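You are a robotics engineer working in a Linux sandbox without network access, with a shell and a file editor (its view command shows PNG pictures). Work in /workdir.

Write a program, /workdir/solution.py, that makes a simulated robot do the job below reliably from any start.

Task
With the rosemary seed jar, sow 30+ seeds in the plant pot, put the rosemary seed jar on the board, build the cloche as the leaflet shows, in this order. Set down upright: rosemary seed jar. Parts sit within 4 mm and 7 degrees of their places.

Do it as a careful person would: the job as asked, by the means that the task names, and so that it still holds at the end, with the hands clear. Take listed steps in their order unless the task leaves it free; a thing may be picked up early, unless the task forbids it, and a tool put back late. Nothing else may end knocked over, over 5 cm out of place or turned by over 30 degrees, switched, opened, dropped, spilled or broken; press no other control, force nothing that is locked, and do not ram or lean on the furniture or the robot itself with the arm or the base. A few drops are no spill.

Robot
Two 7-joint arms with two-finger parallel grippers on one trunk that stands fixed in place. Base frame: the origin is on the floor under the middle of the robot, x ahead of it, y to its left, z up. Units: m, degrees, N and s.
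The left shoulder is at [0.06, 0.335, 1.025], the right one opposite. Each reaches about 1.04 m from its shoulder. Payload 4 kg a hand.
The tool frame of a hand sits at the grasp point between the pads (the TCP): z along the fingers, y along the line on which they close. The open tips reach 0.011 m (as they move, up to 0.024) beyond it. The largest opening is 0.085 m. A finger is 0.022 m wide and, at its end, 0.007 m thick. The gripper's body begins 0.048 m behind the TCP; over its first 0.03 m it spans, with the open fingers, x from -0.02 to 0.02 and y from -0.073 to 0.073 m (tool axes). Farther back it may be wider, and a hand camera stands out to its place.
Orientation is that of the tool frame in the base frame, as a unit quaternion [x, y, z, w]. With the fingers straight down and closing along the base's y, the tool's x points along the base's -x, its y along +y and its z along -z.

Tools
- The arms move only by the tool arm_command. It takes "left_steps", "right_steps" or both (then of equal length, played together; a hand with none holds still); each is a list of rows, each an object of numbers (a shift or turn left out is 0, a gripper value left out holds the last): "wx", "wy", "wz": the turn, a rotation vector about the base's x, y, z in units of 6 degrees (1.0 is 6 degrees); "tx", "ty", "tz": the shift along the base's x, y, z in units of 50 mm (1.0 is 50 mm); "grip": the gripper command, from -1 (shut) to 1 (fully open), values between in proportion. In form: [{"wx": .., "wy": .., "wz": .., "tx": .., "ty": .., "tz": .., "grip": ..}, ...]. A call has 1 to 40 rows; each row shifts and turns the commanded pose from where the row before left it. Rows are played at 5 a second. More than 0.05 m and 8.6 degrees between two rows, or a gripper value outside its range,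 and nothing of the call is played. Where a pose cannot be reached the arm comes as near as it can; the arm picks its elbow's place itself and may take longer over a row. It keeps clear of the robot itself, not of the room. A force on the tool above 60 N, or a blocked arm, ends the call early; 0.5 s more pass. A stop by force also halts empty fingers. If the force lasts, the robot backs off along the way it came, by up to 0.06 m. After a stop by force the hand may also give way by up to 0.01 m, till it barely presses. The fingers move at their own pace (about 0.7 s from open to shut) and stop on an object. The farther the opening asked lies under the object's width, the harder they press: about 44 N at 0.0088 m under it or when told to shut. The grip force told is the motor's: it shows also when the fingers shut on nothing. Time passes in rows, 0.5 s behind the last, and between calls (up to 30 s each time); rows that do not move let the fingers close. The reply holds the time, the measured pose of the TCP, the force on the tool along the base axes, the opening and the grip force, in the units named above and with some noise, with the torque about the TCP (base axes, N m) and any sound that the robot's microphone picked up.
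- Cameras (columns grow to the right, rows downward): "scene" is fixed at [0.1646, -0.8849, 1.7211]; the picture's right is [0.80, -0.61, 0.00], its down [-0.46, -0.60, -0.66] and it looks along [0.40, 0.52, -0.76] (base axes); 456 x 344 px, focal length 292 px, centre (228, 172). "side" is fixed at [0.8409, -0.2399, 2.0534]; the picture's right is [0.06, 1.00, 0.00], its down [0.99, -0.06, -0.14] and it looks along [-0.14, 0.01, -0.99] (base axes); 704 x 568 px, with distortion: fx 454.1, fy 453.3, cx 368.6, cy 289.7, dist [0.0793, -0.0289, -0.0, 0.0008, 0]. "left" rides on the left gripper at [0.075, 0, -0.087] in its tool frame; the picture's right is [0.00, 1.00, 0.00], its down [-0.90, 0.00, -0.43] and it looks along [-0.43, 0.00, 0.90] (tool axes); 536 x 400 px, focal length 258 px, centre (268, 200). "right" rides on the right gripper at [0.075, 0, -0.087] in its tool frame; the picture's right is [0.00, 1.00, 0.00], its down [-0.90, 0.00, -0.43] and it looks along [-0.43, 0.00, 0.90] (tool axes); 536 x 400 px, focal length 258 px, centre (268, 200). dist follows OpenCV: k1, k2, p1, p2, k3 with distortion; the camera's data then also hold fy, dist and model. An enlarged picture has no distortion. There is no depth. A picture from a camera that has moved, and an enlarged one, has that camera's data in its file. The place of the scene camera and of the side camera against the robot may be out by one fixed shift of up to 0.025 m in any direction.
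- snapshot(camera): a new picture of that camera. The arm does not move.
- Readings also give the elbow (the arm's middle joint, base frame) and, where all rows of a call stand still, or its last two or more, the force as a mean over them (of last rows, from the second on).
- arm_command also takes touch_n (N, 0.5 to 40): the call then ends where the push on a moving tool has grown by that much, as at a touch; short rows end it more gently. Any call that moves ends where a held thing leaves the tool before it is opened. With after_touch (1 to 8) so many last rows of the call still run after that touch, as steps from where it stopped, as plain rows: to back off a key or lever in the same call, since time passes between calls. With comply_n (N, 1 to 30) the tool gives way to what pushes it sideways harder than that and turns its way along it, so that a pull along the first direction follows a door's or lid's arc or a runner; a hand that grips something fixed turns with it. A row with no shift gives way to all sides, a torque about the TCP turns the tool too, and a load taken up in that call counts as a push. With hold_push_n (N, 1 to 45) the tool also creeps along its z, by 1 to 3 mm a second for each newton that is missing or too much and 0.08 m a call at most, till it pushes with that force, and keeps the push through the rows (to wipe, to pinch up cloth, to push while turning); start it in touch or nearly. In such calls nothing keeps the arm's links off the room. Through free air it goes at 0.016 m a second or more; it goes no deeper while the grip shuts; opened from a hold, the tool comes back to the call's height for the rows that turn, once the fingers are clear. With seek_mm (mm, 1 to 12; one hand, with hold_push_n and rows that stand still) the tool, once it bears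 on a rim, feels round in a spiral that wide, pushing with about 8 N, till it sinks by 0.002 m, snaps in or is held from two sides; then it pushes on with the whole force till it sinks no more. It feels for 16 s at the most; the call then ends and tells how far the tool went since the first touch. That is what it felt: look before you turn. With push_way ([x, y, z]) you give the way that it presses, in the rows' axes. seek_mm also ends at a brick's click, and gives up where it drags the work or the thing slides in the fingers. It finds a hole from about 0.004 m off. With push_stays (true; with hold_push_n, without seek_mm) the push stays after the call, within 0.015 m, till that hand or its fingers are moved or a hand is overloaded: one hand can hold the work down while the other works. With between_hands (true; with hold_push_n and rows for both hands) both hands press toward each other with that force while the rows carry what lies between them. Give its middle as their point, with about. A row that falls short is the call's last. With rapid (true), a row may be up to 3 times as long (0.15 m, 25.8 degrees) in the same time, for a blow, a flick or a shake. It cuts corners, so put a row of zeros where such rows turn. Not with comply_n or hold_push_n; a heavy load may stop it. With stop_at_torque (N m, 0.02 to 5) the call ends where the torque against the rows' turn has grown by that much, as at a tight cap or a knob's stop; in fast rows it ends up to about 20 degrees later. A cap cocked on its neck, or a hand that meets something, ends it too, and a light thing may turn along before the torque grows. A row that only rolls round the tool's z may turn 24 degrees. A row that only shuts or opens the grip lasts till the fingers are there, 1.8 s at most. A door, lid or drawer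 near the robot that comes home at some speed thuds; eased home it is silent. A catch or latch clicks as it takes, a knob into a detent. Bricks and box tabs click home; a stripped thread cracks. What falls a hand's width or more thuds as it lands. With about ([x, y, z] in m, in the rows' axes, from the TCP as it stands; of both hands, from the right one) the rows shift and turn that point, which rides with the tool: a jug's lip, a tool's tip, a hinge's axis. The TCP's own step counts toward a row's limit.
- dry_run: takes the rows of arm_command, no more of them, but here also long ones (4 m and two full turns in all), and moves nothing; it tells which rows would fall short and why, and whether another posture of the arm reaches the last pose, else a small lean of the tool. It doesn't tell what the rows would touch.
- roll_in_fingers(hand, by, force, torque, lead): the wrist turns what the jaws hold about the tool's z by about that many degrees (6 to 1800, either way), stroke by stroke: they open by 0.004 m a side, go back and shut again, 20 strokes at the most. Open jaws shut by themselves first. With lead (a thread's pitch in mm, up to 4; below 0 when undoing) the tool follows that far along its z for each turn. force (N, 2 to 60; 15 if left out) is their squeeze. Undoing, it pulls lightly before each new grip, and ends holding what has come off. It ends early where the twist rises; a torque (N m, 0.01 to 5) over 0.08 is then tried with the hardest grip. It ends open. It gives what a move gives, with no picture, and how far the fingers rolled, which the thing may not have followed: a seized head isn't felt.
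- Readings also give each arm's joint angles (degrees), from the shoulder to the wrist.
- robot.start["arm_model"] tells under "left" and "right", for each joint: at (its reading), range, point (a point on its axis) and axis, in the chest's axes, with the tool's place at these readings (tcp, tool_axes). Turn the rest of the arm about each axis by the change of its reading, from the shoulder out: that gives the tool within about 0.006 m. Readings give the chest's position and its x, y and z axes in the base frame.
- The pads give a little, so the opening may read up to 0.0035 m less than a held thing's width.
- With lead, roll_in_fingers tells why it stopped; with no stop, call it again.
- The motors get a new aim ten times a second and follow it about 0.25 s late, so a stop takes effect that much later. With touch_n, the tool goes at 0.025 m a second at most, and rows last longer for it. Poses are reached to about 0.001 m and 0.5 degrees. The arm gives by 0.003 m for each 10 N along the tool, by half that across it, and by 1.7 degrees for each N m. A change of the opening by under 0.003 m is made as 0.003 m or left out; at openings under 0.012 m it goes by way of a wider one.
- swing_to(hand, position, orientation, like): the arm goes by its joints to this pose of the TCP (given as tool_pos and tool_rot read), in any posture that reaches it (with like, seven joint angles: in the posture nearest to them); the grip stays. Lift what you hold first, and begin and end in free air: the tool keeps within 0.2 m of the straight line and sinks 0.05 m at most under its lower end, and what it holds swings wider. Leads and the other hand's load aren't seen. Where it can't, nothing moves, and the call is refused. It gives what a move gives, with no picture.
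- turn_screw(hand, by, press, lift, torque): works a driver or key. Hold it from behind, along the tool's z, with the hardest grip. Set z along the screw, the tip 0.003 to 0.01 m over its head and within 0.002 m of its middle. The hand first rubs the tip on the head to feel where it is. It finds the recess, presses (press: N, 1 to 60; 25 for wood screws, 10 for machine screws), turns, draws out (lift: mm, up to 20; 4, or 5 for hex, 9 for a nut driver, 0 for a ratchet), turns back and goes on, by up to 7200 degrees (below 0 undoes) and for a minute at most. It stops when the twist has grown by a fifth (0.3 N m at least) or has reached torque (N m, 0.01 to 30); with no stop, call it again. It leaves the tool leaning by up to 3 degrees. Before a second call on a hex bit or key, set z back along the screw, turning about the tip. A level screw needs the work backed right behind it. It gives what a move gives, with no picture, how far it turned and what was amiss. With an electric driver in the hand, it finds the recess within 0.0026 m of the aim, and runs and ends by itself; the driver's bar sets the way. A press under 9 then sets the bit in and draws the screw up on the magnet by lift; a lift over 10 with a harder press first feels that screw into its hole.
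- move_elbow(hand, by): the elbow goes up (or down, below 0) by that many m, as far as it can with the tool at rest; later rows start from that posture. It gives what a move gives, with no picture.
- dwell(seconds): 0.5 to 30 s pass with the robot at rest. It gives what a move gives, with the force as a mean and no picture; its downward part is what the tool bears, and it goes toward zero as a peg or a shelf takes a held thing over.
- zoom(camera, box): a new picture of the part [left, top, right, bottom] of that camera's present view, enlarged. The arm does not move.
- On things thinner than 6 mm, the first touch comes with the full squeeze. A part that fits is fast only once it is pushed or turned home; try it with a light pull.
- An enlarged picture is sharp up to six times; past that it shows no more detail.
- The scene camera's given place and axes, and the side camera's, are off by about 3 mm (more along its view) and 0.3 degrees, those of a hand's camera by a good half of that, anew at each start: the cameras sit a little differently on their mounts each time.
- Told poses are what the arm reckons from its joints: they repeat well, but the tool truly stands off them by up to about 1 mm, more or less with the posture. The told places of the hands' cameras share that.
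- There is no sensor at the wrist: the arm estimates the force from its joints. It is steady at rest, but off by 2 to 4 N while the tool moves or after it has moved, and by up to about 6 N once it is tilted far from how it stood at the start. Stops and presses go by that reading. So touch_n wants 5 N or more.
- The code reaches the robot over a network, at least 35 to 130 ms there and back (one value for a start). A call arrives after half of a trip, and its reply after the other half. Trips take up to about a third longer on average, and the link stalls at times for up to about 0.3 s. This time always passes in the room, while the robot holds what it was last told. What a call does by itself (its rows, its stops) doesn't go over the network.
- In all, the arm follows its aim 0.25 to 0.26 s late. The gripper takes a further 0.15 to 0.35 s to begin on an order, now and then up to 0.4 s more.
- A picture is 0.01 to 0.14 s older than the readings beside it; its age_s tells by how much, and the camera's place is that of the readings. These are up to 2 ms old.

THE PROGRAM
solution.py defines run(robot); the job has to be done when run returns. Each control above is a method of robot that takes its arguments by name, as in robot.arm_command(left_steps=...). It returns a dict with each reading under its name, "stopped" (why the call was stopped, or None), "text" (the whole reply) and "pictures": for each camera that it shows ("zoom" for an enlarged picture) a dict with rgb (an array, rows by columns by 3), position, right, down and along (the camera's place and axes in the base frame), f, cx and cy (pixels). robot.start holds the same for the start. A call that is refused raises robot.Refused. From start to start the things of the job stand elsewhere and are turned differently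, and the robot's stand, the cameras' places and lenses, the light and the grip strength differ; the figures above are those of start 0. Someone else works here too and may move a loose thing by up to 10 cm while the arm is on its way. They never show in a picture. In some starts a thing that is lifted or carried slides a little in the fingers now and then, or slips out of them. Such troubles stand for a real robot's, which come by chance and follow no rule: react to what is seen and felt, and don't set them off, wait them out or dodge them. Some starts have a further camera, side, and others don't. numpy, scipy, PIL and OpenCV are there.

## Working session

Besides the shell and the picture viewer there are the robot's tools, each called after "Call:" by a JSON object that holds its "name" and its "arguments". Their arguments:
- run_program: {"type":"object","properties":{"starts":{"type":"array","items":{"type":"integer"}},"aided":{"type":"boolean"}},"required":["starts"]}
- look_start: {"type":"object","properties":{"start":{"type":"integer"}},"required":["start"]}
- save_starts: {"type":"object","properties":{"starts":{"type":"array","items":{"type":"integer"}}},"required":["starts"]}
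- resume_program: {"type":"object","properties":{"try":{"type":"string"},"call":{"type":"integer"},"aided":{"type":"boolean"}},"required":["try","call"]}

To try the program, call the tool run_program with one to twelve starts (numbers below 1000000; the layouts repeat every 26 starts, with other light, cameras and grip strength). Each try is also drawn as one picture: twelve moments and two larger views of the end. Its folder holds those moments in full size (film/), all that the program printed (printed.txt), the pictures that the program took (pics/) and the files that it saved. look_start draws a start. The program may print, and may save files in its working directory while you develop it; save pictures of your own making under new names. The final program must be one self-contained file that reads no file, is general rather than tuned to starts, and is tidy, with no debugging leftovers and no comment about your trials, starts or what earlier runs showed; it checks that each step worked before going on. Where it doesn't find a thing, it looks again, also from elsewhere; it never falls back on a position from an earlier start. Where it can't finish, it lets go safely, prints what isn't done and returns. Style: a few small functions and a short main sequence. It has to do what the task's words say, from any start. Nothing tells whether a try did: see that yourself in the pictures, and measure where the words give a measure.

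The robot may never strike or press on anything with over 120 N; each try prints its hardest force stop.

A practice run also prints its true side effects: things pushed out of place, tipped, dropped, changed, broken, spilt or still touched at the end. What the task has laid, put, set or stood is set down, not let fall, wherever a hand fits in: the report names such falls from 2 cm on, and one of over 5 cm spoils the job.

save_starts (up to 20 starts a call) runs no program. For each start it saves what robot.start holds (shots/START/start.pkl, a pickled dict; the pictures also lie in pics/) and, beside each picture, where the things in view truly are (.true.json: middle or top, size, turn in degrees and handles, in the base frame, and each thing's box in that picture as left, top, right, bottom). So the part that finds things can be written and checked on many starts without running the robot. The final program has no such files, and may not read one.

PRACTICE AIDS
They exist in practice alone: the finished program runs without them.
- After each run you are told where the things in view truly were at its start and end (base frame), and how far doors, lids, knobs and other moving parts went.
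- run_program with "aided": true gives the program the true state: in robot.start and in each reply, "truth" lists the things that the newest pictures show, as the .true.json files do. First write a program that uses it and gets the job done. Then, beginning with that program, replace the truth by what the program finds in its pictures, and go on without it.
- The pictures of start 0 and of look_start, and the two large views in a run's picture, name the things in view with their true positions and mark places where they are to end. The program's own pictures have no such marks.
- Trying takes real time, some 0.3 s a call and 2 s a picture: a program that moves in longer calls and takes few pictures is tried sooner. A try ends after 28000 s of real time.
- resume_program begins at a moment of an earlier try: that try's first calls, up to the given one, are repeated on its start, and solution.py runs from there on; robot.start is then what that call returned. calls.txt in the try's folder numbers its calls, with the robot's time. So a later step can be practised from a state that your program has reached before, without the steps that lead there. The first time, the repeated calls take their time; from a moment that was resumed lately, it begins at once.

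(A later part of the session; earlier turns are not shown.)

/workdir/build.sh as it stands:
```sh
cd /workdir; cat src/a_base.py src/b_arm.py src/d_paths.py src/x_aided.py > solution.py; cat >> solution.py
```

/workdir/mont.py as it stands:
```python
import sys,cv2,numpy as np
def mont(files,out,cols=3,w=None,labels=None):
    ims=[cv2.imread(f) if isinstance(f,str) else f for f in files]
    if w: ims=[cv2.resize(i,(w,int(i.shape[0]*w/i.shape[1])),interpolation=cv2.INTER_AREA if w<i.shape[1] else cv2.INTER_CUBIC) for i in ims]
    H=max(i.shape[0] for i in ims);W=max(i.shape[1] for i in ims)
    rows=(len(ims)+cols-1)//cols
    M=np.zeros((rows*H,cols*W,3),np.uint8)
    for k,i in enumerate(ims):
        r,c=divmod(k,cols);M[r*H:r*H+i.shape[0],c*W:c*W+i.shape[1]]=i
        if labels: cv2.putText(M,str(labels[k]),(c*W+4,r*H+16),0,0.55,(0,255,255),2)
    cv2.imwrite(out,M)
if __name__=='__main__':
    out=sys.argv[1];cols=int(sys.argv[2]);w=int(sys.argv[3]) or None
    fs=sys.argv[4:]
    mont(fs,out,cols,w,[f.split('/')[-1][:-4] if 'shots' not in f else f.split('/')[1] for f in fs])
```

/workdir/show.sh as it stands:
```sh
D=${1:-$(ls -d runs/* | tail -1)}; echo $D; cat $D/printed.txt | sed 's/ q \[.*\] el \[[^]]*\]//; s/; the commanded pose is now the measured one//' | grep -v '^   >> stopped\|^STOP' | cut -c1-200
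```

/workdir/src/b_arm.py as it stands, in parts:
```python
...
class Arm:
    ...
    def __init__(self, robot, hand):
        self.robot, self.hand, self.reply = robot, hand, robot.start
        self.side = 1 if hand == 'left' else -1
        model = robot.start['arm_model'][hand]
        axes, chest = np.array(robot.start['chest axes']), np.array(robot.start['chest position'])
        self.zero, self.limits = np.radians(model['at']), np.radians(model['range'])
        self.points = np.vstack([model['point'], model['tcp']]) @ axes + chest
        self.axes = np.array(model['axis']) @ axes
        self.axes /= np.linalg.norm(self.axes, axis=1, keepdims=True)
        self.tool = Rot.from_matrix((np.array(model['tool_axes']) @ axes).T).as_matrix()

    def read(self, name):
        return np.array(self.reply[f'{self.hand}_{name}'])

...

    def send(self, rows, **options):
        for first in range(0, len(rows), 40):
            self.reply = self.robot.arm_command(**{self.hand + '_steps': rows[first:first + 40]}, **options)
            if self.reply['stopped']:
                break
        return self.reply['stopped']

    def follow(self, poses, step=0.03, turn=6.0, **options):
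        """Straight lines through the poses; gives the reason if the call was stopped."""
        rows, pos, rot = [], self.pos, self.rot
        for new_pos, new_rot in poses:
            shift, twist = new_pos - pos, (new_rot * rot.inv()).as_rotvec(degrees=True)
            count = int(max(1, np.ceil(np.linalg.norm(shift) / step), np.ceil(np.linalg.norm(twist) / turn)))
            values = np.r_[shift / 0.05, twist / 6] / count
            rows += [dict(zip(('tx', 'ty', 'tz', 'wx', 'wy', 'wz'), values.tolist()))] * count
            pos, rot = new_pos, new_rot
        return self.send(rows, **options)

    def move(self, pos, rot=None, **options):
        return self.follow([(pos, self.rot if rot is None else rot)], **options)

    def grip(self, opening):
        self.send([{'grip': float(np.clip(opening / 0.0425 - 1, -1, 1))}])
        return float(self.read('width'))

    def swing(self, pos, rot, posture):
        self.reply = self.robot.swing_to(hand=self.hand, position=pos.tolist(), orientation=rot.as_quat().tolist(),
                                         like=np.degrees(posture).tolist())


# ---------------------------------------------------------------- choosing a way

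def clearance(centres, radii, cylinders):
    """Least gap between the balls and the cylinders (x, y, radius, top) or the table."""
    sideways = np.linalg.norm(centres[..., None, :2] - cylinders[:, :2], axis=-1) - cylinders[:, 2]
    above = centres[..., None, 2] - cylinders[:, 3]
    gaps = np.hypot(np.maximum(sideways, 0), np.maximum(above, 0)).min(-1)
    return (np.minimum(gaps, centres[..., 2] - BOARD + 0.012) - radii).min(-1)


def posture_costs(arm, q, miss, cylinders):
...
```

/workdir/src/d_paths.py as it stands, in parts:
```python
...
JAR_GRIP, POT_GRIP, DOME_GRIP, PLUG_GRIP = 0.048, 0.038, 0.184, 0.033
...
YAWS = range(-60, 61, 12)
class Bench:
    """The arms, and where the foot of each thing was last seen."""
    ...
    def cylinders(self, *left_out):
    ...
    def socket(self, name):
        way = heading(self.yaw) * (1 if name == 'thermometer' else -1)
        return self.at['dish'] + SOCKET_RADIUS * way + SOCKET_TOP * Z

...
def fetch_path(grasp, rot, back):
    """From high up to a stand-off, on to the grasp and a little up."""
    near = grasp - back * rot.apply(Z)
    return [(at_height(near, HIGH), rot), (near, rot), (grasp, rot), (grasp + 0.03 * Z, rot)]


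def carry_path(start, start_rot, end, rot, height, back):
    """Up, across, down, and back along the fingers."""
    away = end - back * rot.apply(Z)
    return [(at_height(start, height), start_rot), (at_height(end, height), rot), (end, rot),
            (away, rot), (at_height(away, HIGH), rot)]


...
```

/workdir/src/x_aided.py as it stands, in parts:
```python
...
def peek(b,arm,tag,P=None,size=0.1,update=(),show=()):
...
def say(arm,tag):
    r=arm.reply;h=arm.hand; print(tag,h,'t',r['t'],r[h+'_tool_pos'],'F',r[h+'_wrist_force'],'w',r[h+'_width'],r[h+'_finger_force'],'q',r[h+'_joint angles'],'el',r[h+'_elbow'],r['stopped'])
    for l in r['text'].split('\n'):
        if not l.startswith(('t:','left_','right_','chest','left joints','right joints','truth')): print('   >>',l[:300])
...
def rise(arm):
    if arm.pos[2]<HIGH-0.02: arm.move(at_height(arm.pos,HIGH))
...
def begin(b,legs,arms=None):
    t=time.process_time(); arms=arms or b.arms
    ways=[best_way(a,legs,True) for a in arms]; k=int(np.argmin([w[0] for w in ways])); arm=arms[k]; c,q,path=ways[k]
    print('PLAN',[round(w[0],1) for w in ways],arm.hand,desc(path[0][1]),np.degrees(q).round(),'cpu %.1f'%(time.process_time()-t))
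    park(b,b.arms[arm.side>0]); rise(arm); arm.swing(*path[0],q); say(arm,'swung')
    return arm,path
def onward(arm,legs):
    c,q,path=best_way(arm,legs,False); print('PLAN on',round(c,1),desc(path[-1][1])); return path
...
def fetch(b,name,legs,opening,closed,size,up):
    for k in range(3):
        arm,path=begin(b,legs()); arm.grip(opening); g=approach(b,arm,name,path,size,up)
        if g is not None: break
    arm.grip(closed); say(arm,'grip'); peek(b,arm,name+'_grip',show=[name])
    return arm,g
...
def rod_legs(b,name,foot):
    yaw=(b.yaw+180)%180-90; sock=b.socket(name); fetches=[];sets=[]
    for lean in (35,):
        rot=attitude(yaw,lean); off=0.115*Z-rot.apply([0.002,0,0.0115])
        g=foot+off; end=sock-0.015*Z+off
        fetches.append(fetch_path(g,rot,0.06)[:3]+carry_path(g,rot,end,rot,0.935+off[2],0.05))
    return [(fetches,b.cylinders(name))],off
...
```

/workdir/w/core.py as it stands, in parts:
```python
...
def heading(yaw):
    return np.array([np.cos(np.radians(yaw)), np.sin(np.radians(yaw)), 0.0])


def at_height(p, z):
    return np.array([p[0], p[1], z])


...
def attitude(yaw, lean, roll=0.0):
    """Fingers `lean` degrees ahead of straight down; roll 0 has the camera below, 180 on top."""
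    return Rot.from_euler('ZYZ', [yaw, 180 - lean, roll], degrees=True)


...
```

```bash
cd /workdir; for D in runs/014*; do sh show.sh $D | cut -c1-130; done; python mont.py w/m.png 4 470 $(ls runs/014*/0*pot*z.png)
```

```text
runs/014_start1
PLAN [np.float64(0.2), np.float64(0.2)] right yaw 0 lean 30 roll 180 [ 55.  30.  35.  39.  -3.  89. -29.] cpu 0.0
park left t 7.0 [0.2999, 0.5801, 1.22] F [2.4, -0.4, 0.0] w 0.0851 0.2 None
swung right t 16.5 [0.5799, -0.0002, 1.2505] F [1.0, -1.4, 0.7] w 0.0851 0.1 None
PLAN [np.float64(5.3), np.float64(4.1)] right yaw -12 lean 70 roll 180 [ 37.  53. -16.  40.  81.  60. -81.] cpu 0.8
swung right t 22.3 [0.8246, 0.0423, 1.1597] F [-0.6, 0.5, -0.2] w 0.0851 0.1 None
== 0.081 0.007 76
   T pot0_a pot [0.911, 0.024, 0.846] yaw 121.0 tilt 0 [0.803, 0.888]
grip right t 29.2 [0.904, 0.0242, 0.8395] F [-1.7, -0.6, 1.3] w 0.0811 0.4 None
dw right t 30.3 [0.904, 0.0241, 0.8394] F [-1.8, -0.6, 1.1] w 0.0811 0.3 None
   T pot0_b pot [0.911, 0.024, 0.846] yaw 121.0 tilt 0 [0.803, 0.888]
l1 right t 32.3 [0.9043, 0.0249, 0.8547] F [-0.4, -0.6, -2.2] w 0.0815 1.0 None
   T pot0_c pot [0.911, 0.024, 0.852] yaw 121.0 tilt 4 [0.805, 0.9]
l2 right t 34.3 [0.9048, 0.0259, 0.8898] F [-1.0, -1.3, -2.8] w 0.0815 1.3 None
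   T pot0_d pot [0.91, 0.025, 0.883] yaw 120.0 tilt 3 [0.837, 0.928]
l3 right t 37.7 [0.9045, 0.0261, 0.8897] F [0.2, -0.4, 0.3] w 0.0815 1.5 None
   T pot0_e pot [0.909, 0.026, 0.879] yaw 120.0 tilt 1 [0.835, 0.923]
dn right t 43.0 [0.9048, 0.0252, 0.8414] F [-1.2, 0.1, 0.6] w 0.0815 1.0 None
   T pot0_f pot [0.909, 0.025, 0.846] yaw 121.0 tilt 0 [0.803, 0.888]
== 0.081 0.008 70
   T pot1_a pot [0.909, 0.025, 0.846] yaw 121.0 tilt 0 [0.803, 0.888]
grip right t 51.4 [0.9007, 0.0268, 0.84] F [-1.8, -1.7, -0.6] w 0.0811 0.2 None
dw right t 52.6 [0.9007, 0.0268, 0.84] F [-1.8, -1.6, -0.5] w 0.0811 0.0 None
   T pot1_b pot [0.909, 0.025, 0.846] yaw 121.0 tilt 0 [0.803, 0.888]
l1 right t 54.5 [0.9019, 0.0264, 0.8548] F [-0.7, 0.2, -0.7] w 0.0815 1.6 None
   T pot1_c pot [0.91, 0.025, 0.851] yaw 120.0 tilt 1 [0.808, 0.895]
l2 right t 56.5 [0.9011, 0.0265, 0.89] F [-0.4, 0.0, -2.3] w 0.0815 1.1 None
   T pot1_d pot [0.91, 0.025, 0.881] yaw 120.0 tilt 1 [0.838, 0.925]
l3 right t 59.7 [0.9012, 0.0259, 0.8887] F [-1.6, 0.1, 0.2] w 0.0815 1.3 None
   T pot1_e pot [0.909, 0.024, 0.878] yaw 120.0 tilt 1 [0.834, 0.922]
dn right t 64.5 [0.9006, 0.0277, 0.8398] F [-2.8, -2.2, 1.2] w 0.0811 0.0 None
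   T pot1_f pot [0.91, 0.026, 0.846] yaw 120.0 tilt 0 [0.803, 0.888]
== 0.08 0.006 76
   T pot2_a pot [0.91, 0.026, 0.846] yaw 120.0 tilt 0 [0.803, 0.888]
grip right t 72.0 [0.9042, 0.0275, 0.8398] F [-2.1, -1.4, -0.9] w 0.0804 0.9 None
dw right t 73.1 [0.9042, 0.0275, 0.8398] F [-1.9, -1.6, -0.9] w 0.0804 0.9 None
   T pot2_b pot [0.911, 0.027, 0.846] yaw 120.0 tilt 0 [0.803, 0.888]
l1 right t 75.0 [0.9038, 0.0277, 0.8538] F [-0.8, 0.0, -2.3] w 0.0808 1.3 None
   T pot2_c pot [0.91, 0.027, 0.853] yaw 120.0 tilt 4 [0.806, 0.9]
l2 right t 77.3 [0.9038, 0.0263, 0.8892] F [-1.1, -0.5, -2.9] w 0.0808 1.5 None
   T pot2_d pot [0.909, 0.026, 0.885] yaw 119.0 tilt 3 [0.839, 0.931]
l3 right t 80.3 [0.9044, 0.0271, 0.8901] F [-0.5, -0.6, -2.6] w 0.0808 1.1 None
   T pot2_e pot [0.909, 0.026, 0.883] yaw 119.0 tilt 2 [0.838, 0.928]
dn right t 85.5 [0.9048, 0.0272, 0.8422] F [-0.2, -0.6, -3.2] w 0.0804 1.2 None
   T pot2_f pot [0.91, 0.027, 0.846] yaw 118.0 tilt 0 [0.803, 0.889]
== 0.079 0.006 72
   T pot3_a pot [0.909, 0.027, 0.846] yaw 117.0 tilt 0 [0.803, 0.888]
grip right t 93.5 [0.9029, 0.0275, 0.8404] F [-1.8, 0.6, 3.3] w 0.076 19.3 None
dw right t 94.6 [0.9029, 0.0276, 0.839] F [-2.0, 1.8, 0.9] w 0.0792 0.5 None
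   T pot3_b pot [0.911, 0.027, 0.846] yaw 117.0 tilt 0 [0.803, 0.888]
  stopped right t 95.5 [0.9027, 0.0274, 0.8404] F [-2.0, 1.4, 0.4] w 0.0792 1.2 stopped in row 1 (right hand): the held thing left
l1 right t 97.1 [0.9032, 0.0284, 0.8555] F [-1.6, 0.6, -1.5] w 0.0792 1.1 None
   T pot3_c pot [0.909, 0.028, 0.856] yaw 117.0 tilt 2 [0.811, 0.901]
l2 right t 99.1 [0.9032, 0.0284, 0.8891] F [0.7, 0.6, -1.7] w 0.0792 0.9 None
   T pot3_d pot [0.909, 0.027, 0.888] yaw 117.0 tilt 4 [0.841, 0.935]
l3 right t 102.5 [0.9035, 0.0281, 0.889] F [-1.3, -0.8, -1.2] w 0.08 2.0 None
   T pot3_e pot [0.903, 0.029, 0.88] yaw 114.0 tilt 20 [0.815, 0.944]
dn right t 107.2 [0.9024, 0.028, 0.8372] F [0.0, -1.2, -1.4] w 0.0792 0.4 None
   T pot3_f pot [0.906, 0.028, 0.85] yaw 115.0 tilt 8 [0.798, 0.902]
== 0.081 0.007 76
   T pot4_a pot [0.908, 0.028, 0.849] yaw 115.0 tilt 6 [0.8, 0.898]
grip right t 115.1 [0.9011, 0.0296, 0.837] F [-1.8, -0.3, 1.3] w 0.0811 0.0 None
dw right t 116.2 [0.9011, 0.0296, 0.837] F [-1.8, -0.2, 1.3] w 0.0811 0.2 None
   T pot4_b pot [0.912, 0.027, 0.847] yaw 116.0 tilt 3 [0.801, 0.894]
l1 right t 118.2 [0.9011, 0.0299, 0.8506] F [-1.6, -1.1, -0.4] w 0.0815 0.5 None
   T pot4_c pot [0.912, 0.027, 0.851] yaw 116.0 tilt 4 [0.804, 0.898]
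l2 right t 120.3 [0.9011, 0.0292, 0.8881] F [-0.8, -1.3, -0.9] w 0.0815 1.2 None
   T pot4_d pot [0.91, 0.026, 0.88] yaw 116.0 tilt 4 [0.834, 0.927]
l3 right t 123.5 [0.9012, 0.0292, 0.8861] F [-2.1, -0.1, -1.3] w 0.0815 1.4 None
   T pot4_e pot [0.909, 0.027, 0.873] yaw 116.0 tilt 8 [0.822, 0.924]
dn right t 128.5 [0.9008, 0.0282, 0.8372] F [-0.1, -0.6, 1.3] w 0.0811 0.1 None
   T pot4_f pot [0.908, 0.027, 0.848] yaw 117.0 tilt 3 [0.801, 0.894]
== 0.081 0.007 76
   T pot5_a pot [0.909, 0.026, 0.846] yaw 120.0 tilt 1 [0.802, 0.89]
grip right t 136.3 [0.9023, 0.027, 0.8399] F [-1.2, -1.0, 0.4] w 0.0811 0.2 None
dw right t 137.4 [0.9023, 0.027, 0.8399] F [-1.3, -1.1, 0.4] w 0.0811 0.6 None
   T pot5_b pot [0.909, 0.026, 0.846] yaw 120.0 tilt 0 [0.803, 0.888]
l1 right t 140.0 [0.9023, 0.0283, 0.854] F [-0.8, -1.1, -1.7] w 0.0815 0.6 None
   T pot5_c pot [0.909, 0.027, 0.852] yaw 120.0 tilt 8 [0.8, 0.903]
l2 right t 141.9 [0.9026, 0.027, 0.8895] F [-0.9, -0.5, -1.1] w 0.0815 1.7 None
   T pot5_d pot [0.909, 0.026, 0.881] yaw 120.0 tilt 7 [0.83, 0.932]
l3 right t 145.1 [0.9019, 0.0281, 0.8879] F [-3.0, 0.5, -2.2] w 0.0815 1.4 None
   T pot5_e pot [0.907, 0.027, 0.877] yaw 119.0 tilt 3 [0.831, 0.924]
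dn right t 149.9 [0.9026, 0.027, 0.8398] F [-0.2, -0.7, 2.0] w 0.0811 0.1 None
   T pot5_f pot [0.908, 0.027, 0.846] yaw 118.0 tilt 0 [0.803, 0.888]
   T potend pot [0.908, 0.027, 0.846] yaw 118.0 tilt 0 [0.803, 0.888]
runs/014_start4
PLAN [np.float64(0.2), np.float64(0.1)] right yaw 0 lean 30 roll 180 [ 56.  30.  35.  39.  -3.  89. -29.] cpu 0.0
park left t 7.1 [0.2994, 0.5799, 1.2195] F [-0.4, 0.4, -0.9] w 0.085 0.0 None
swung right t 14.3 [0.5797, 0.0002, 1.2508] F [2.5, -1.3, 0.8] w 0.085 0.0 None
PLAN [np.float64(8.1), np.float64(6.9)] right yaw -36 lean 70 roll 180 [ 52.  50.  38.  51.  41.  59. -83.] cpu 0.8
swung right t 18.7 [0.788, -0.1219, 1.1597] F [4.2, 0.1, 1.1] w 0.085 0.2 None
== 0.081 0.007 76
   T pot0_a pot [0.86, -0.174, 0.846] yaw -76.0 tilt 0 [0.803, 0.888]
grip right t 25.2 [0.8544, -0.1703, 0.8394] F [3.8, 0.6, 1.8] w 0.0811 0.1 None
dw right t 26.2 [0.8544, -0.1703, 0.8395] F [3.7, 0.5, 1.8] w 0.0811 0.1 None
   T pot0_b pot [0.86, -0.175, 0.846] yaw -76.0 tilt 0 [0.803, 0.888]
l1 right t 28.1 [0.854, -0.1699, 0.8549] F [5.2, 0.6, -1.9] w 0.0815 1.3 None
   T pot0_c pot [0.859, -0.175, 0.851] yaw -75.0 tilt 4 [0.804, 0.899]
l2 right t 30.0 [0.8552, -0.1702, 0.8904] F [3.1, 0.3, -1.5] w 0.0815 1.5 None
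   T pot0_d pot [0.86, -0.175, 0.883] yaw -75.0 tilt 3 [0.837, 0.928]
l3 right t 33.4 [0.8544, -0.1699, 0.8901] F [4.2, -0.6, 1.2] w 0.0815 0.6 None
   T pot0_e pot [0.859, -0.174, 0.881] yaw -75.0 tilt 1 [0.837, 0.925]
dn right t 37.9 [0.8541, -0.1699, 0.8405] F [4.8, -0.1, 2.2] w 0.0811 0.0 None
   T pot0_f pot [0.858, -0.174, 0.846] yaw -75.0 tilt 0 [0.803, 0.888]
== 0.081 0.008 70
   T pot1_a pot [0.858, -0.174, 0.846] yaw -75.0 tilt 0 [0.803, 0.888]
grip right t 45.4 [0.8515, -0.168, 0.8402] F [4.1, 1.1, 3.0] w 0.0811 0.1 None
dw right t 46.5 [0.8515, -0.1681, 0.8402] F [4.1, 1.4, 3.0] w 0.0811 0.2 None
   T pot1_b pot [0.858, -0.174, 0.846] yaw -75.0 tilt 0 [0.803, 0.888]
l1 right t 48.2 [0.8517, -0.169, 0.8546] F [3.4, 1.3, -2.5] w 0.0815 1.4 None
   T pot1_c pot [0.857, -0.174, 0.849] yaw -75.0 tilt 5 [0.801, 0.897]
l2 right t 50.0 [0.8517, -0.1688, 0.8899] F [4.9, -0.7, -1.7] w 0.0815 1.4 None
   T pot1_d pot [0.857, -0.173, 0.881] yaw -75.0 tilt 7 [0.83, 0.931]
l3 right t 52.9 [0.8511, -0.1686, 0.8891] F [3.7, 0.9, 0.2] w 0.0815 0.6 None
   T pot1_e pot [0.856, -0.173, 0.879] yaw -75.0 tilt 8 [0.827, 0.93]
dn right t 57.4 [0.8517, -0.1693, 0.8398] F [5.4, -0.8, 3.0] w 0.0811 0.1 None
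   T pot1_f pot [0.855, -0.173, 0.846] yaw -75.0 tilt 0 [0.803, 0.888]
== 0.08 0.006 76
   changed pot [ 0.858 -0.174  0.803] -> [ 0.855 -0.173  0.803]
   T pot2_a pot [0.855, -0.173, 0.846] yaw -75.0 tilt 0 [0.803, 0.888]
grip right t 65.9 [0.8509, -0.1692, 0.8404] F [4.0, -0.1, 0.1] w 0.0803 0.0 None
dw right t 67.0 [0.8511, -0.1691, 0.8396] F [4.5, -0.5, 0.1] w 0.0807 1.6 None
   T pot2_b pot [0.855, -0.173, 0.846] yaw -75.0 tilt 0 [0.803, 0.888]
l1 right t 68.9 [0.8493, -0.1692, 0.8542] F [5.0, 0.4, -0.7] w 0.0803 1.6 None
   T pot2_c pot [0.853, -0.173, 0.853] yaw -75.0 tilt 3 [0.807, 0.899]
l2 right t 70.8 [0.8499, -0.1702, 0.8907] F [3.4, -1.0, -2.4] w 0.0803 1.2 None
   T pot2_d pot [0.853, -0.173, 0.886] yaw -75.0 tilt 1 [0.843, 0.93]
l3 right t 74.1 [0.8498, -0.169, 0.8888] F [3.7, -0.1, -0.3] w 0.0807 1.0 None
   T pot2_e pot [0.853, -0.172, 0.884] yaw -75.0 tilt 1 [0.84, 0.927]
dn right t 79.1 [0.8508, -0.1694, 0.8411] F [5.2, 0.5, 0.7] w 0.0803 1.4 None
   T pot2_f pot [0.853, -0.172, 0.846] yaw -75.0 tilt 0 [0.803, 0.888]
== 0.079 0.006 72
   T pot3_a pot [0.853, -0.172, 0.846] yaw -75.0 tilt 0 [0.803, 0.888]
grip right t 88.3 [0.8485, -0.1682, 0.8397] F [2.9, -1.5, 0.9] w 0.0796 0.0 stopped in row 1 (right hand): the held thing left the
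dw right t 89.4 [0.8487, -0.168, 0.8395] F [3.4, -1.4, 0.9] w 0.08 1.5 None
   T pot3_b pot [0.854, -0.173, 0.846] yaw -75.0 tilt 0 [0.803, 0.888]
l1 right t 91.3 [0.8477, -0.168, 0.8539] F [5.2, -0.3, 0.3] w 0.08 1.8 None
   T pot3_c pot [0.853, -0.173, 0.854] yaw -75.0 tilt 2 [0.809, 0.899]
l2 right t 93.4 [0.8484, -0.1692, 0.8916] F [3.8, 0.5, -1.5] w 0.08 1.2 None
   T pot3_d pot [0.853, -0.173, 0.888] yaw -75.0 tilt 4 [0.84, 0.935]
l3 right t 96.5 [0.8485, -0.167, 0.8884] F [3.5, -0.5, -1.2] w 0.08 1.2 None
   T pot3_e pot [0.853, -0.172, 0.884] yaw -75.0 tilt 4 [0.836, 0.931]
dn right t 101.3 [0.848, -0.1691, 0.8403] F [5.3, -0.6, 1.6] w 0.0796 0.7 None
   T pot3_f pot [0.853, -0.174, 0.846] yaw -75.0 tilt 0 [0.803, 0.888]
== 0.081 0.007 76
   T pot4_a pot [0.853, -0.174, 0.846] yaw -75.0 tilt 0 [0.803, 0.888]
grip right t 108.4 [0.8474, -0.17, 0.8396] F [6.5, 0.3, 2.1] w 0.0811 0.0 None
dw right t 109.5 [0.8473, -0.17, 0.8395] F [6.8, 0.1, 1.9] w 0.0811 0.5 None
   T pot4_b pot [0.853, -0.174, 0.846] yaw -75.0 tilt 0 [0.803, 0.888]
l1 right t 111.4 [0.8473, -0.1697, 0.8546] F [6.1, -1.3, -1.6] w 0.0815 1.0 None
   T pot4_c pot [0.851, -0.174, 0.852] yaw -75.0 tilt 1 [0.808, 0.895]
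l2 right t 113.4 [0.8475, -0.1707, 0.8904] F [5.2, -0.8, -1.0] w 0.0815 1.1 None
   T pot4_d pot [0.851, -0.174, 0.881] yaw -74.0 tilt 2 [0.836, 0.926]
l3 right t 116.6 [0.8475, -0.1695, 0.8893] F [3.9, 1.7, 0.2] w 0.0815 1.5 None
   T pot4_e pot [0.85, -0.172, 0.878] yaw -74.0 tilt 4 [0.831, 0.926]
dn right t 121.3 [0.8466, -0.1701, 0.8403] F [3.7, -0.7, 3.5] w 0.0811 0.0 None
   T pot4_f pot [0.849, -0.173, 0.846] yaw -75.0 tilt 0 [0.803, 0.888]
== 0.081 0.007 76
   changed pot [ 0.853 -0.174  0.803] -> [ 0.849 -0.172  0.803]
   T pot5_a pot [0.849, -0.172, 0.846] yaw -76.0 tilt 0 [0.803, 0.888]
grip right t 128.1 [0.8441, -0.1674, 0.8395] F [3.9, -0.3, 2.0] w 0.0811 0.0 None
dw right t 129.2 [0.8441, -0.1675, 0.8394] F [3.8, -0.1, 2.2] w 0.0811 0.0 None
   T pot5_b pot [0.849, -0.172, 0.846] yaw -76.0 tilt 0 [0.803, 0.888]
l1 right t 131.1 [0.8435, -0.168, 0.8548] F [5.2, 0.8, 0.6] w 0.0815 1.1 None
   T pot5_c pot [0.849, -0.173, 0.852] yaw -76.0 tilt 3 [0.806, 0.899]
l2 right t 133.0 [0.843, -0.1679, 0.89] F [3.2, 0.2, -1.0] w 0.0815 0.3 None
   T pot5_d pot [0.848, -0.172, 0.883] yaw -76.0 tilt 3 [0.838, 0.929]
l3 right t 135.8 [0.843, -0.1677, 0.8894] F [4.3, -0.2, 0.1] w 0.0815 1.3 None
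   T pot5_e pot [0.848, -0.172, 0.879] yaw -76.0 tilt 1 [0.836, 0.923]
dn right t 140.3 [0.8434, -0.168, 0.8414] F [4.4, 0.7, 2.3] w 0.0811 0.1 None
   T pot5_f pot [0.847, -0.172, 0.846] yaw -75.0 tilt 0 [0.803, 0.888]
   T potend pot [0.847, -0.172, 0.846] yaw -76.0 tilt 0 [0.803, 0.888]
```

View /workdir/w/m.png

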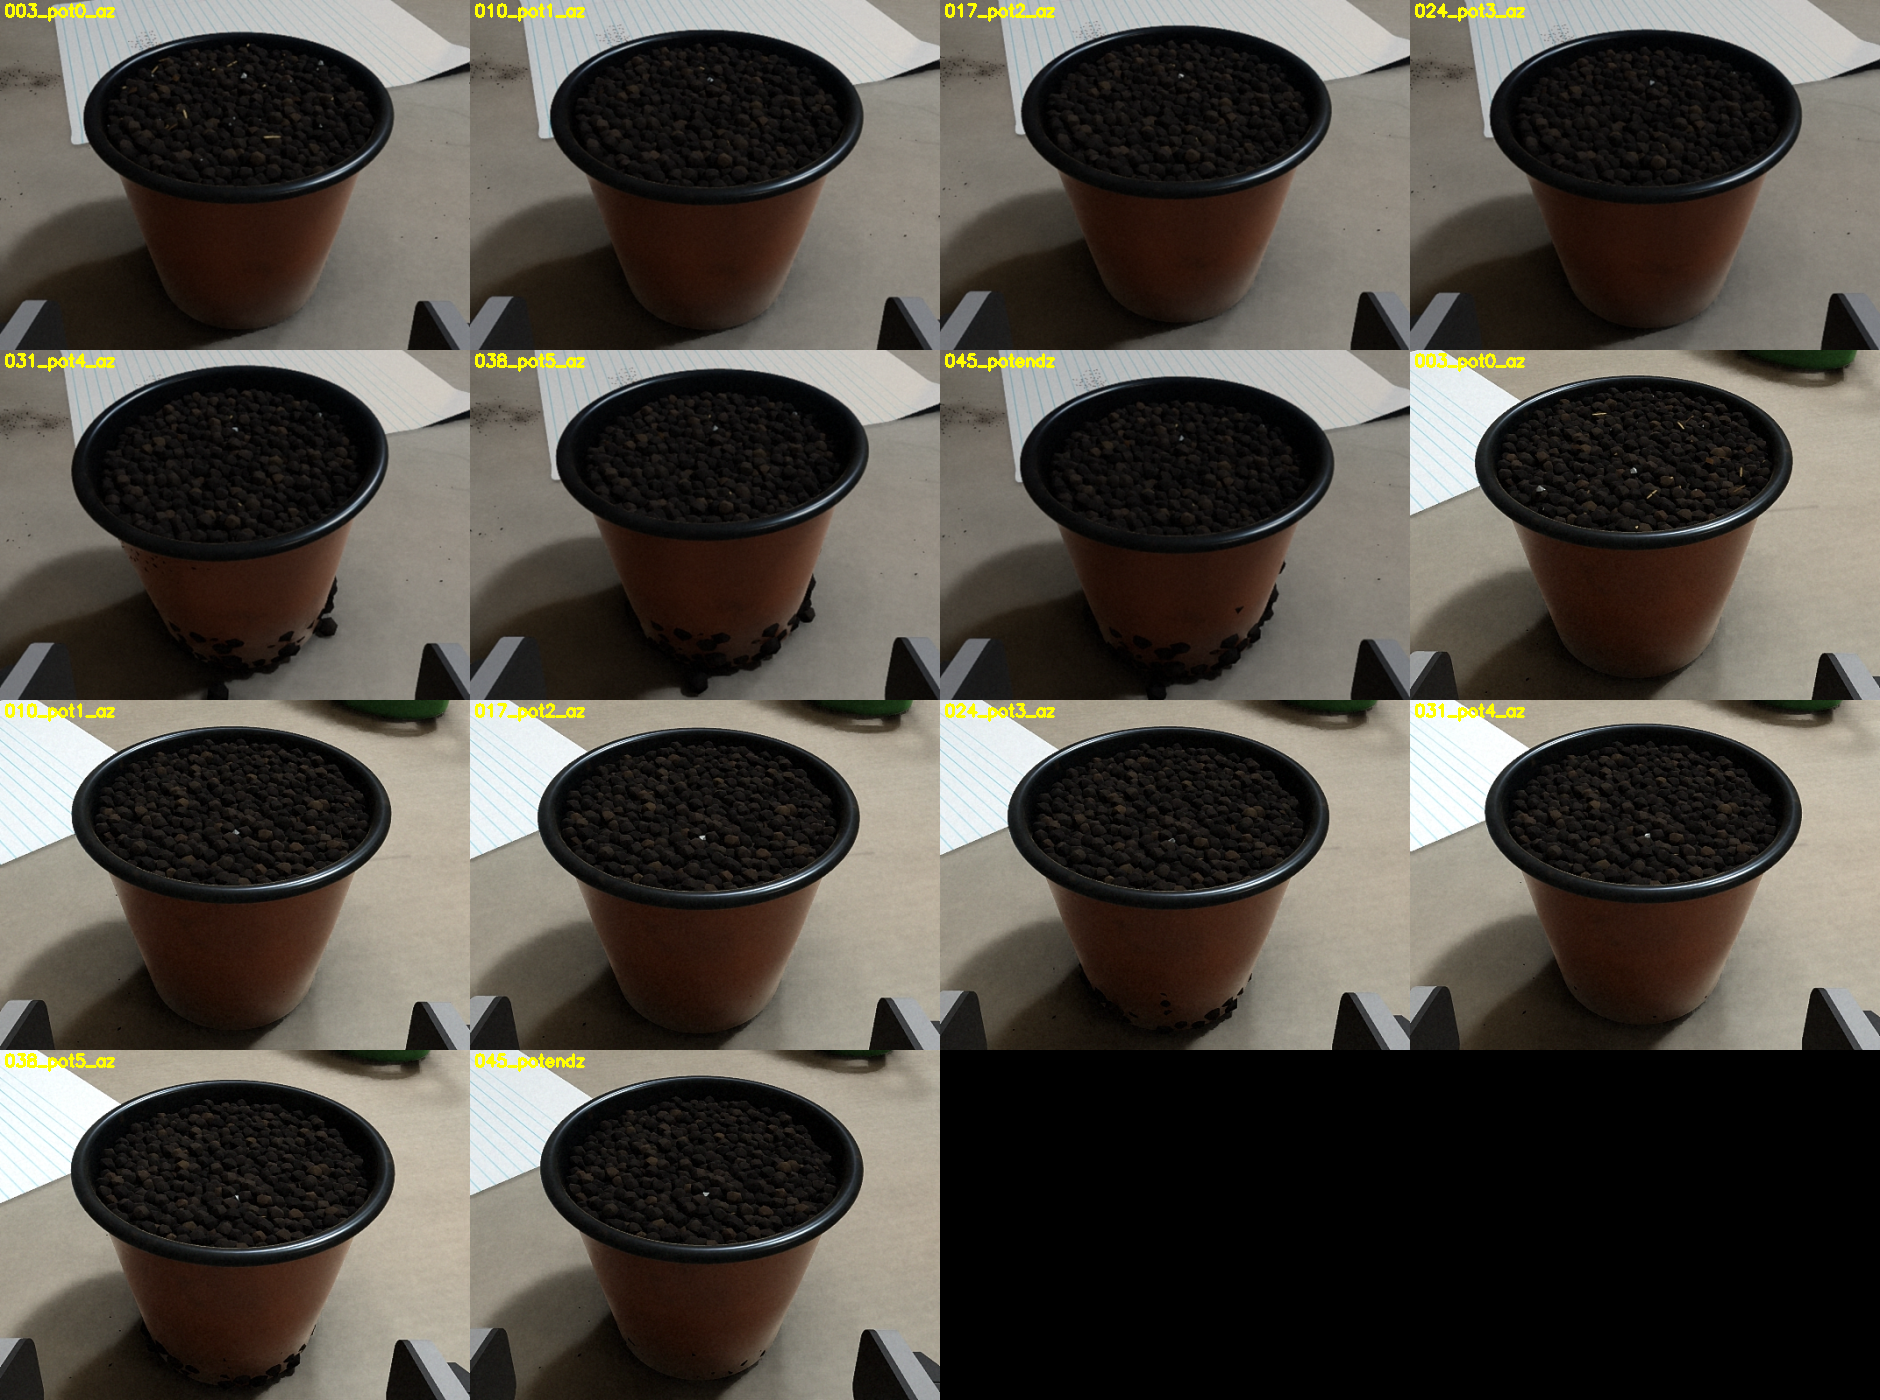

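```bash
cd /workdir && python mont.py w/m.png 5 380 runs/014_start1/00[4-8]*.png runs/014_start4/00[4-8]*.png $(ls runs/012_start1/0*pot_{close,grip,up,over,down}.png) $(ls runs/011_start1/{g0,o0,g1,o1,g2}.png) $(ls runs/010_start1/*.png | grep -v film | head -5); ls runs/010_start1 runs/009_start1; for d in runs/00[5-9]* runs/01*; do echo $d $(stat -c %y $d/solution.py | cut -c12-19) $(stat -c %y $d/film.png| cut -c12-19); done
```

```text
runs/009_start1:
calls.txt
film
film.png
g0.072.pkl
g0.072.png
g0.073.pkl
g0.073.png
g0.074.pkl
g0.074.png
g0.075.pkl
g0.075.png
g0.076.pkl
g0.076.png
g0.077.pkl
g0.077.png
g0.078.pkl
g0.078.png
g0.079.pkl
g0.079.png
o0.072.pkl
o0.072.png
o0.073.pkl
o0.073.png
o0.074.pkl
o0.074.png
o0.075.pkl
o0.075.png
o0.076.pkl
o0.076.png
o0.077.pkl
o0.077.png
o0.078.pkl
o0.078.png
o0.079.pkl
o0.079.png
pics
printed.txt
solution.py

runs/010_start1:
calls.txt
film
film.png
g0.pkl
g0.png
g1.pkl
g1.png
g2.pkl
g2.png
g3.pkl
g3.png
g4.pkl
g4.png
g5.pkl
g5.png
g6.pkl
g6.png
g7.pkl
g7.png
g9.pkl
g9.png
pics
printed.txt
solution.py
runs/005_start1 11:15:18 00:00:00
runs/006_start1 11:21:18 00:00:00
runs/007_start1 11:23:51 00:00:00
runs/008_start1 11:27:16 00:00:00
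runs/009_start1 11:30:56 00:00:00
runs/010_start1 11:35:39 00:00:00
runs/011_start1 11:37:32 00:00:00
runs/012_start1 12:12:05 00:00:00
runs/012_start21 12:12:05 00:00:00
runs/013_start1 12:16:43 00:00:00
runs/014_start1 12:21:28 00:00:00
runs/014_start4 12:21:28 00:00:00
```

View /workdir/w/m.png

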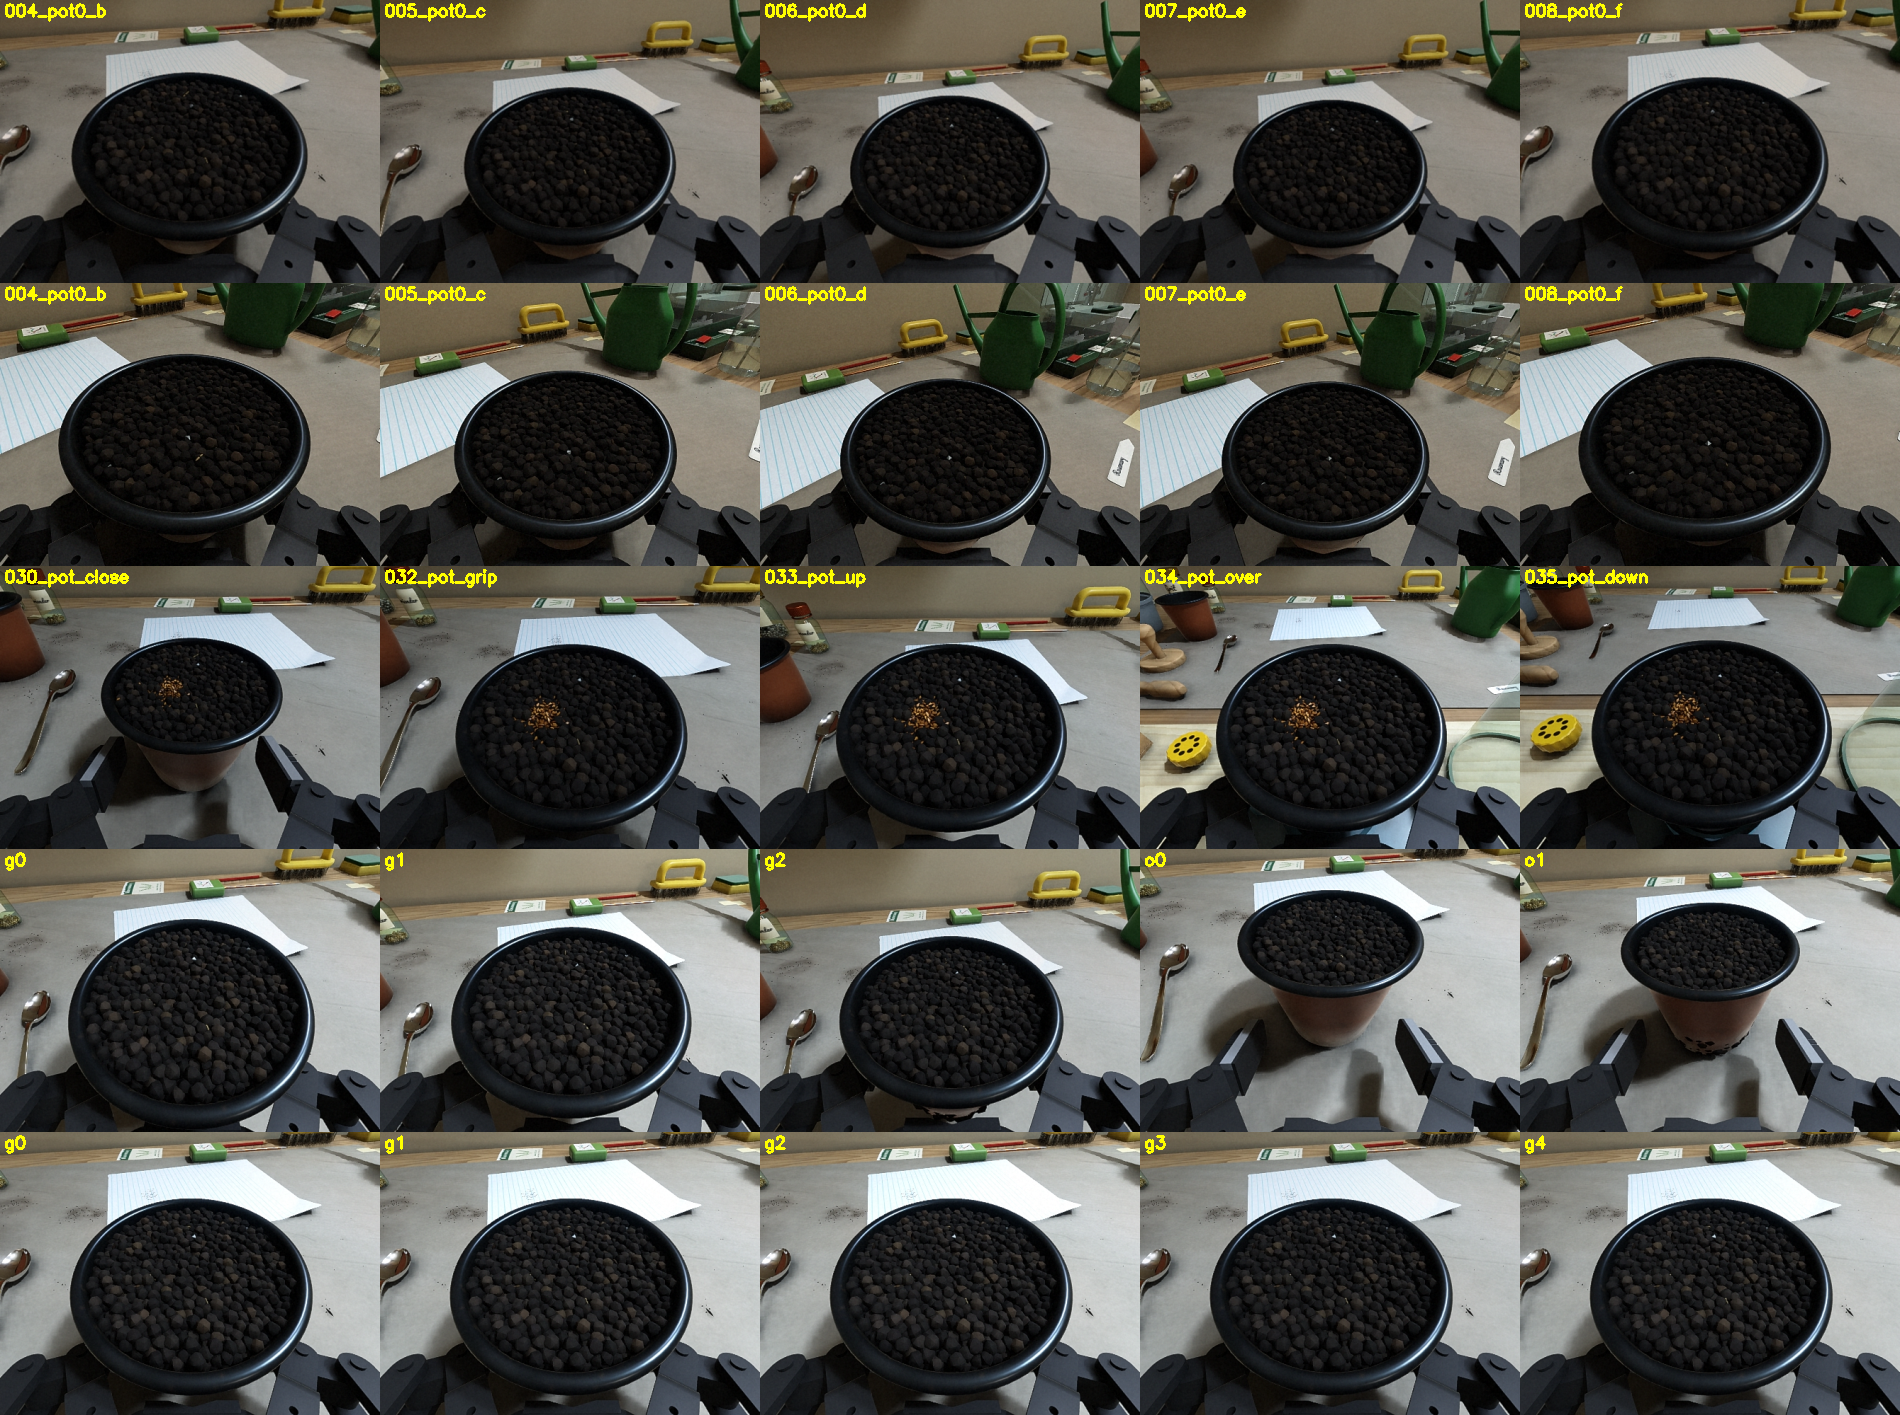

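```bash
cd /workdir && python - <<'E'
s=open('src/b_arm.py').read()
old=s[s.index("    def send(self"):s.index("# ---------------------------------------------------------------- choosing")]
new='''    def send(self, rows, **options):
        """Plays rows; after a stop the robot aims at where the tool is, and so does this arm."""
        for first in range(0, len(rows), 40):
            self.reply = self.robot.arm_command(**{self.hand + '_steps': rows[first:first + 40]}, **options)
            if self.reply['stopped']:
                self.aim = self.pos, self.rot
                break
        return self.reply['stopped']

    def follow(self, poses, step=0.03, turn=6.0, **options):
        """Straight lines through the poses; gives the reason if the call was stopped."""
        rows = []
        for pos, rot in poses:
            shift, twist = pos - self.aim[0], (rot * self.aim[1].inv()).as_rotvec(degrees=True)
            count = int(max(1, np.ceil(np.linalg.norm(shift) / step), np.ceil(np.linalg.norm(twist) / turn)))
            values = np.r_[shift / 0.05, twist / 6] / count
            rows += [dict(zip(('tx', 'ty', 'tz', 'wx', 'wy', 'wz'), values.tolist()))] * count
            self.aim = pos, rot
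        return self.send(rows, **options)

    def move(self, pos, rot=None, **options):
        return self.follow([(pos, self.aim[1] if rot is None else rot)], **options)

    def shift(self, by, **options):
        return self.move(self.aim[0] + by, **options)

    def grip(self, opening):
        self.send([{'grip': float(np.clip(opening / 0.0425 - 1, -1, 1))}])
        return float(self.read('width'))

    def wait(self, seconds):
        self.reply = self.robot.dwell(seconds=seconds)

    def swing(self, pos, rot, posture):
        self.reply = self.robot.swing_to(hand=self.hand, position=pos.tolist(), orientation=rot.as_quat().tolist(),
                                         like=np.degrees(posture).tolist())
        self.aim = self.pos, self.rot


'''
s=s.replace(old,new).replace("""@ axes).T).as_matrix()
""","""@ axes).T).as_matrix()
        self.aim = self.pos, self.rot
""")
open('src/b_arm.py','w').write(s)
E
cat >> src/x_aided.py <<'E'
def survey0(b):
    b.at['leaflet']=np.array([0.62,-0.33,0.8])
    arm,_=begin(b,[([[(np.array([0.58,0.0,1.25]),attitude(y,30,180))] for y in(0,)],b.cylinders())])
    peek(b,arm,'survey',update='all')
def err(arm,tag,lever):
    e=(arm.pos+arm.rot.apply(lever))-(arm.aim[0]+arm.aim[1].apply(lever)); print('  ',tag,'tcp',((arm.pos-arm.aim[0])*1000).round(1),'tip',(e*1000).round(1),'F',arm.read('wrist_force'))
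def dome(b):
    g=b.at['dome']+DOME_GRIP*Z; end=b.at['dish']+(0.004+DOME_GRIP)*Z
    def legs():
        g=b.at['dome']+DOME_GRIP*Z
        f=[fetch_path(g-0.004*heading(y),attitude(y,40),0.07)[:3]+[(at_height(g,0.945+DOME_GRIP),attitude(y,40))] for y in YAWS]
        s=[carry_path(g,None,end-0.004*heading(y),attitude(y,40),0.945+DOME_GRIP,0.06)[1:] for y in YAWS]
        return [(f,b.cylinders('dome')),(s,b.cylinders('dome'))]
    arm,g=fetch(b,'dome',legs,0.085,0.033,0.12,0.17)
    arm.shift(0.02*Z,step=0.008); say(arm,'lift'); peek(b,arm,'dome_up',show=['dome']); arm.move(at_height(g,0.945+DOME_GRIP))
    path=onward(arm,legs()[1:]); arm.follow(path[:1],step=0.02); say(arm,'over'); T=peek(b,arm,'dome_over',b.at['dish']+0.05*Z,0.25,show=['dome','dish'])
    end=path[1][0]+at_height(b.at['dish']-T['dome']['centre'],0)
    arm.move(end+0.025*Z,step=0.015); say(arm,'low'); peek(b,arm,'dome_low',b.at['dish']+0.02*Z,0.18,show=['dome'])
    arm.move(end-0.01*Z,step=0.003,touch_n=6); say(arm,'down'); peek(b,arm,'dome_down',b.at['dish']+0.02*Z,0.18,show=['dome','dish'])
    arm.grip(0.085); arm.follow(path[2:3],step=0.015); peek(b,arm,'dome_set',b.at['dish']+0.1*Z,0.3,update=['dome'],show=['dome','dish']); rise(arm)
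def plug(b):
    def legs():
        g=b.at['plug']+PLUG_GRIP*Z; end=b.at['dome']+(0.186+PLUG_GRIP)*Z
        f=[fetch_path(g-0.006*heading(y),attitude(y,40),0.07)[:3]+[(at_height(g,1.06),attitude(y,40))] for y in YAWS]
        s=[carry_path(g,None,end-0.006*heading(y),attitude(y,40),1.06,0.05)[1:] for y in YAWS]
        return [(f,b.cylinders('plug')),(s,b.cylinders('plug'))]
    arm,g=fetch(b,'plug',legs,0.06,0.030,0.08,0.02)
    arm.shift(0.02*Z,step=0.008); say(arm,'lift'); peek(b,arm,'plug_up',b.at['plug']+0.03*Z,0.07,show=['plug']); arm.move(at_height(g,1.06))
    path=onward(arm,legs()[1:]); arm.follow(path[:1]); say(arm,'over'); T=peek(b,arm,'plug_over',b.at['dome']+0.195*Z,0.08,show=['plug','dome'])
    end=path[1][0]+at_height(b.at['dome']-T['plug']['centre'],0)
    arm.move(end+0.004*Z,step=0.008); say(arm,'low'); peek(b,arm,'plug_low',b.at['dome']+0.19*Z,0.06,show=['plug'])
    for n in(6,12,20):
        arm.move(end-0.022*Z,step=0.002,touch_n=n); say(arm,'down'); peek(b,arm,'plug_down',b.at['dome']+0.19*Z,0.06,show=['plug','dome'])
    arm.grip(0.06); arm.follow(path[2:3],step=0.015); peek(b,arm,'plug_set',b.at['dome']+0.19*Z,0.08,show=['plug','dome']); rise(arm)
E
sh build.sh <<'E'
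def rod(b,name):
    foot=at_height(b.at['holder']+heading(b.yaw+90)*(0.047 if name=='thermometer' else -0.047),0.812)
    legs,off=rod_legs(b,name,foot); arm,path=begin(b,legs); arm.grip(0.035); lever=path[0][1].inv().apply(-off)
    arm.follow(path[1:2]); peek(b,arm,name+'_near',foot+0.07*Z,0.12,show=[name])
    arm.move(*path[2],step=0.01); err(arm,'at',lever); peek(b,arm,name+'_at',foot+0.03*Z,0.05); arm.grip(0.0); say(arm,'grip'); peek(b,arm,name+'_grip',foot+0.03*Z,0.05,show=[name,'holder'])
    arm.move(path[2][0]+0.04*Z,step=0.008); err(arm,'lift',lever); peek(b,arm,name+'_up',foot+0.035*Z,0.05,show=[name,'holder'])
    sock=b.socket(name); arm.follow(path[3:5]); arm.move(sock+0.012*Z+off); err(arm,'over',lever); arm.wait(0.5); err(arm,'w',lever); arm.wait(1.5); err(arm,'w',lever)
    T=peek(b,arm,name+'_over',sock+0.005*Z,0.05,show=[name])
    if name=='stake':
        for d in([0,0,-3],[0.3,0,0],[0.3,0,0],[0,0.3,0],[0,0.3,0],[0,-0.6,0],[-0.6,0,0],[0,0,-2],[0,0,-2],[0,0,2],[0,0,-2]):
            arm.shift(np.array(d)/1000); err(arm,str(d),lever); arm.wait(0.5); err(arm,'    w',lever)
    arm.move(sock+0.003*Z+off+at_height(sock-T[name]['centre'],0),step=0.004); T=peek(b,arm,name+'_over2',sock,0.04,show=[name]); print(sock)
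    arm.send([{}]*3,hold_push_n=10,seek_mm=3,push_way=[0,0,-1]); arm.aim=arm.pos,arm.rot; say(arm,'seek');  T=peek(b,arm,name+'_in',sock,0.04,show=[name,'dish'])
    arm.grip(0.02); peek(b,arm,name+'_open',show=[name]); arm.shift(0.04*Z); peek(b,arm,name+'_set',sock+0.05*Z,0.14,update=[name],show=[name,'dish']); rise(arm)
def run(robot):
    b=Bench(robot); survey0(b)
    rod(b,'stake'); rod(b,'thermometer'); dome(b); plug(b)
E
```

```text
(no output)
```

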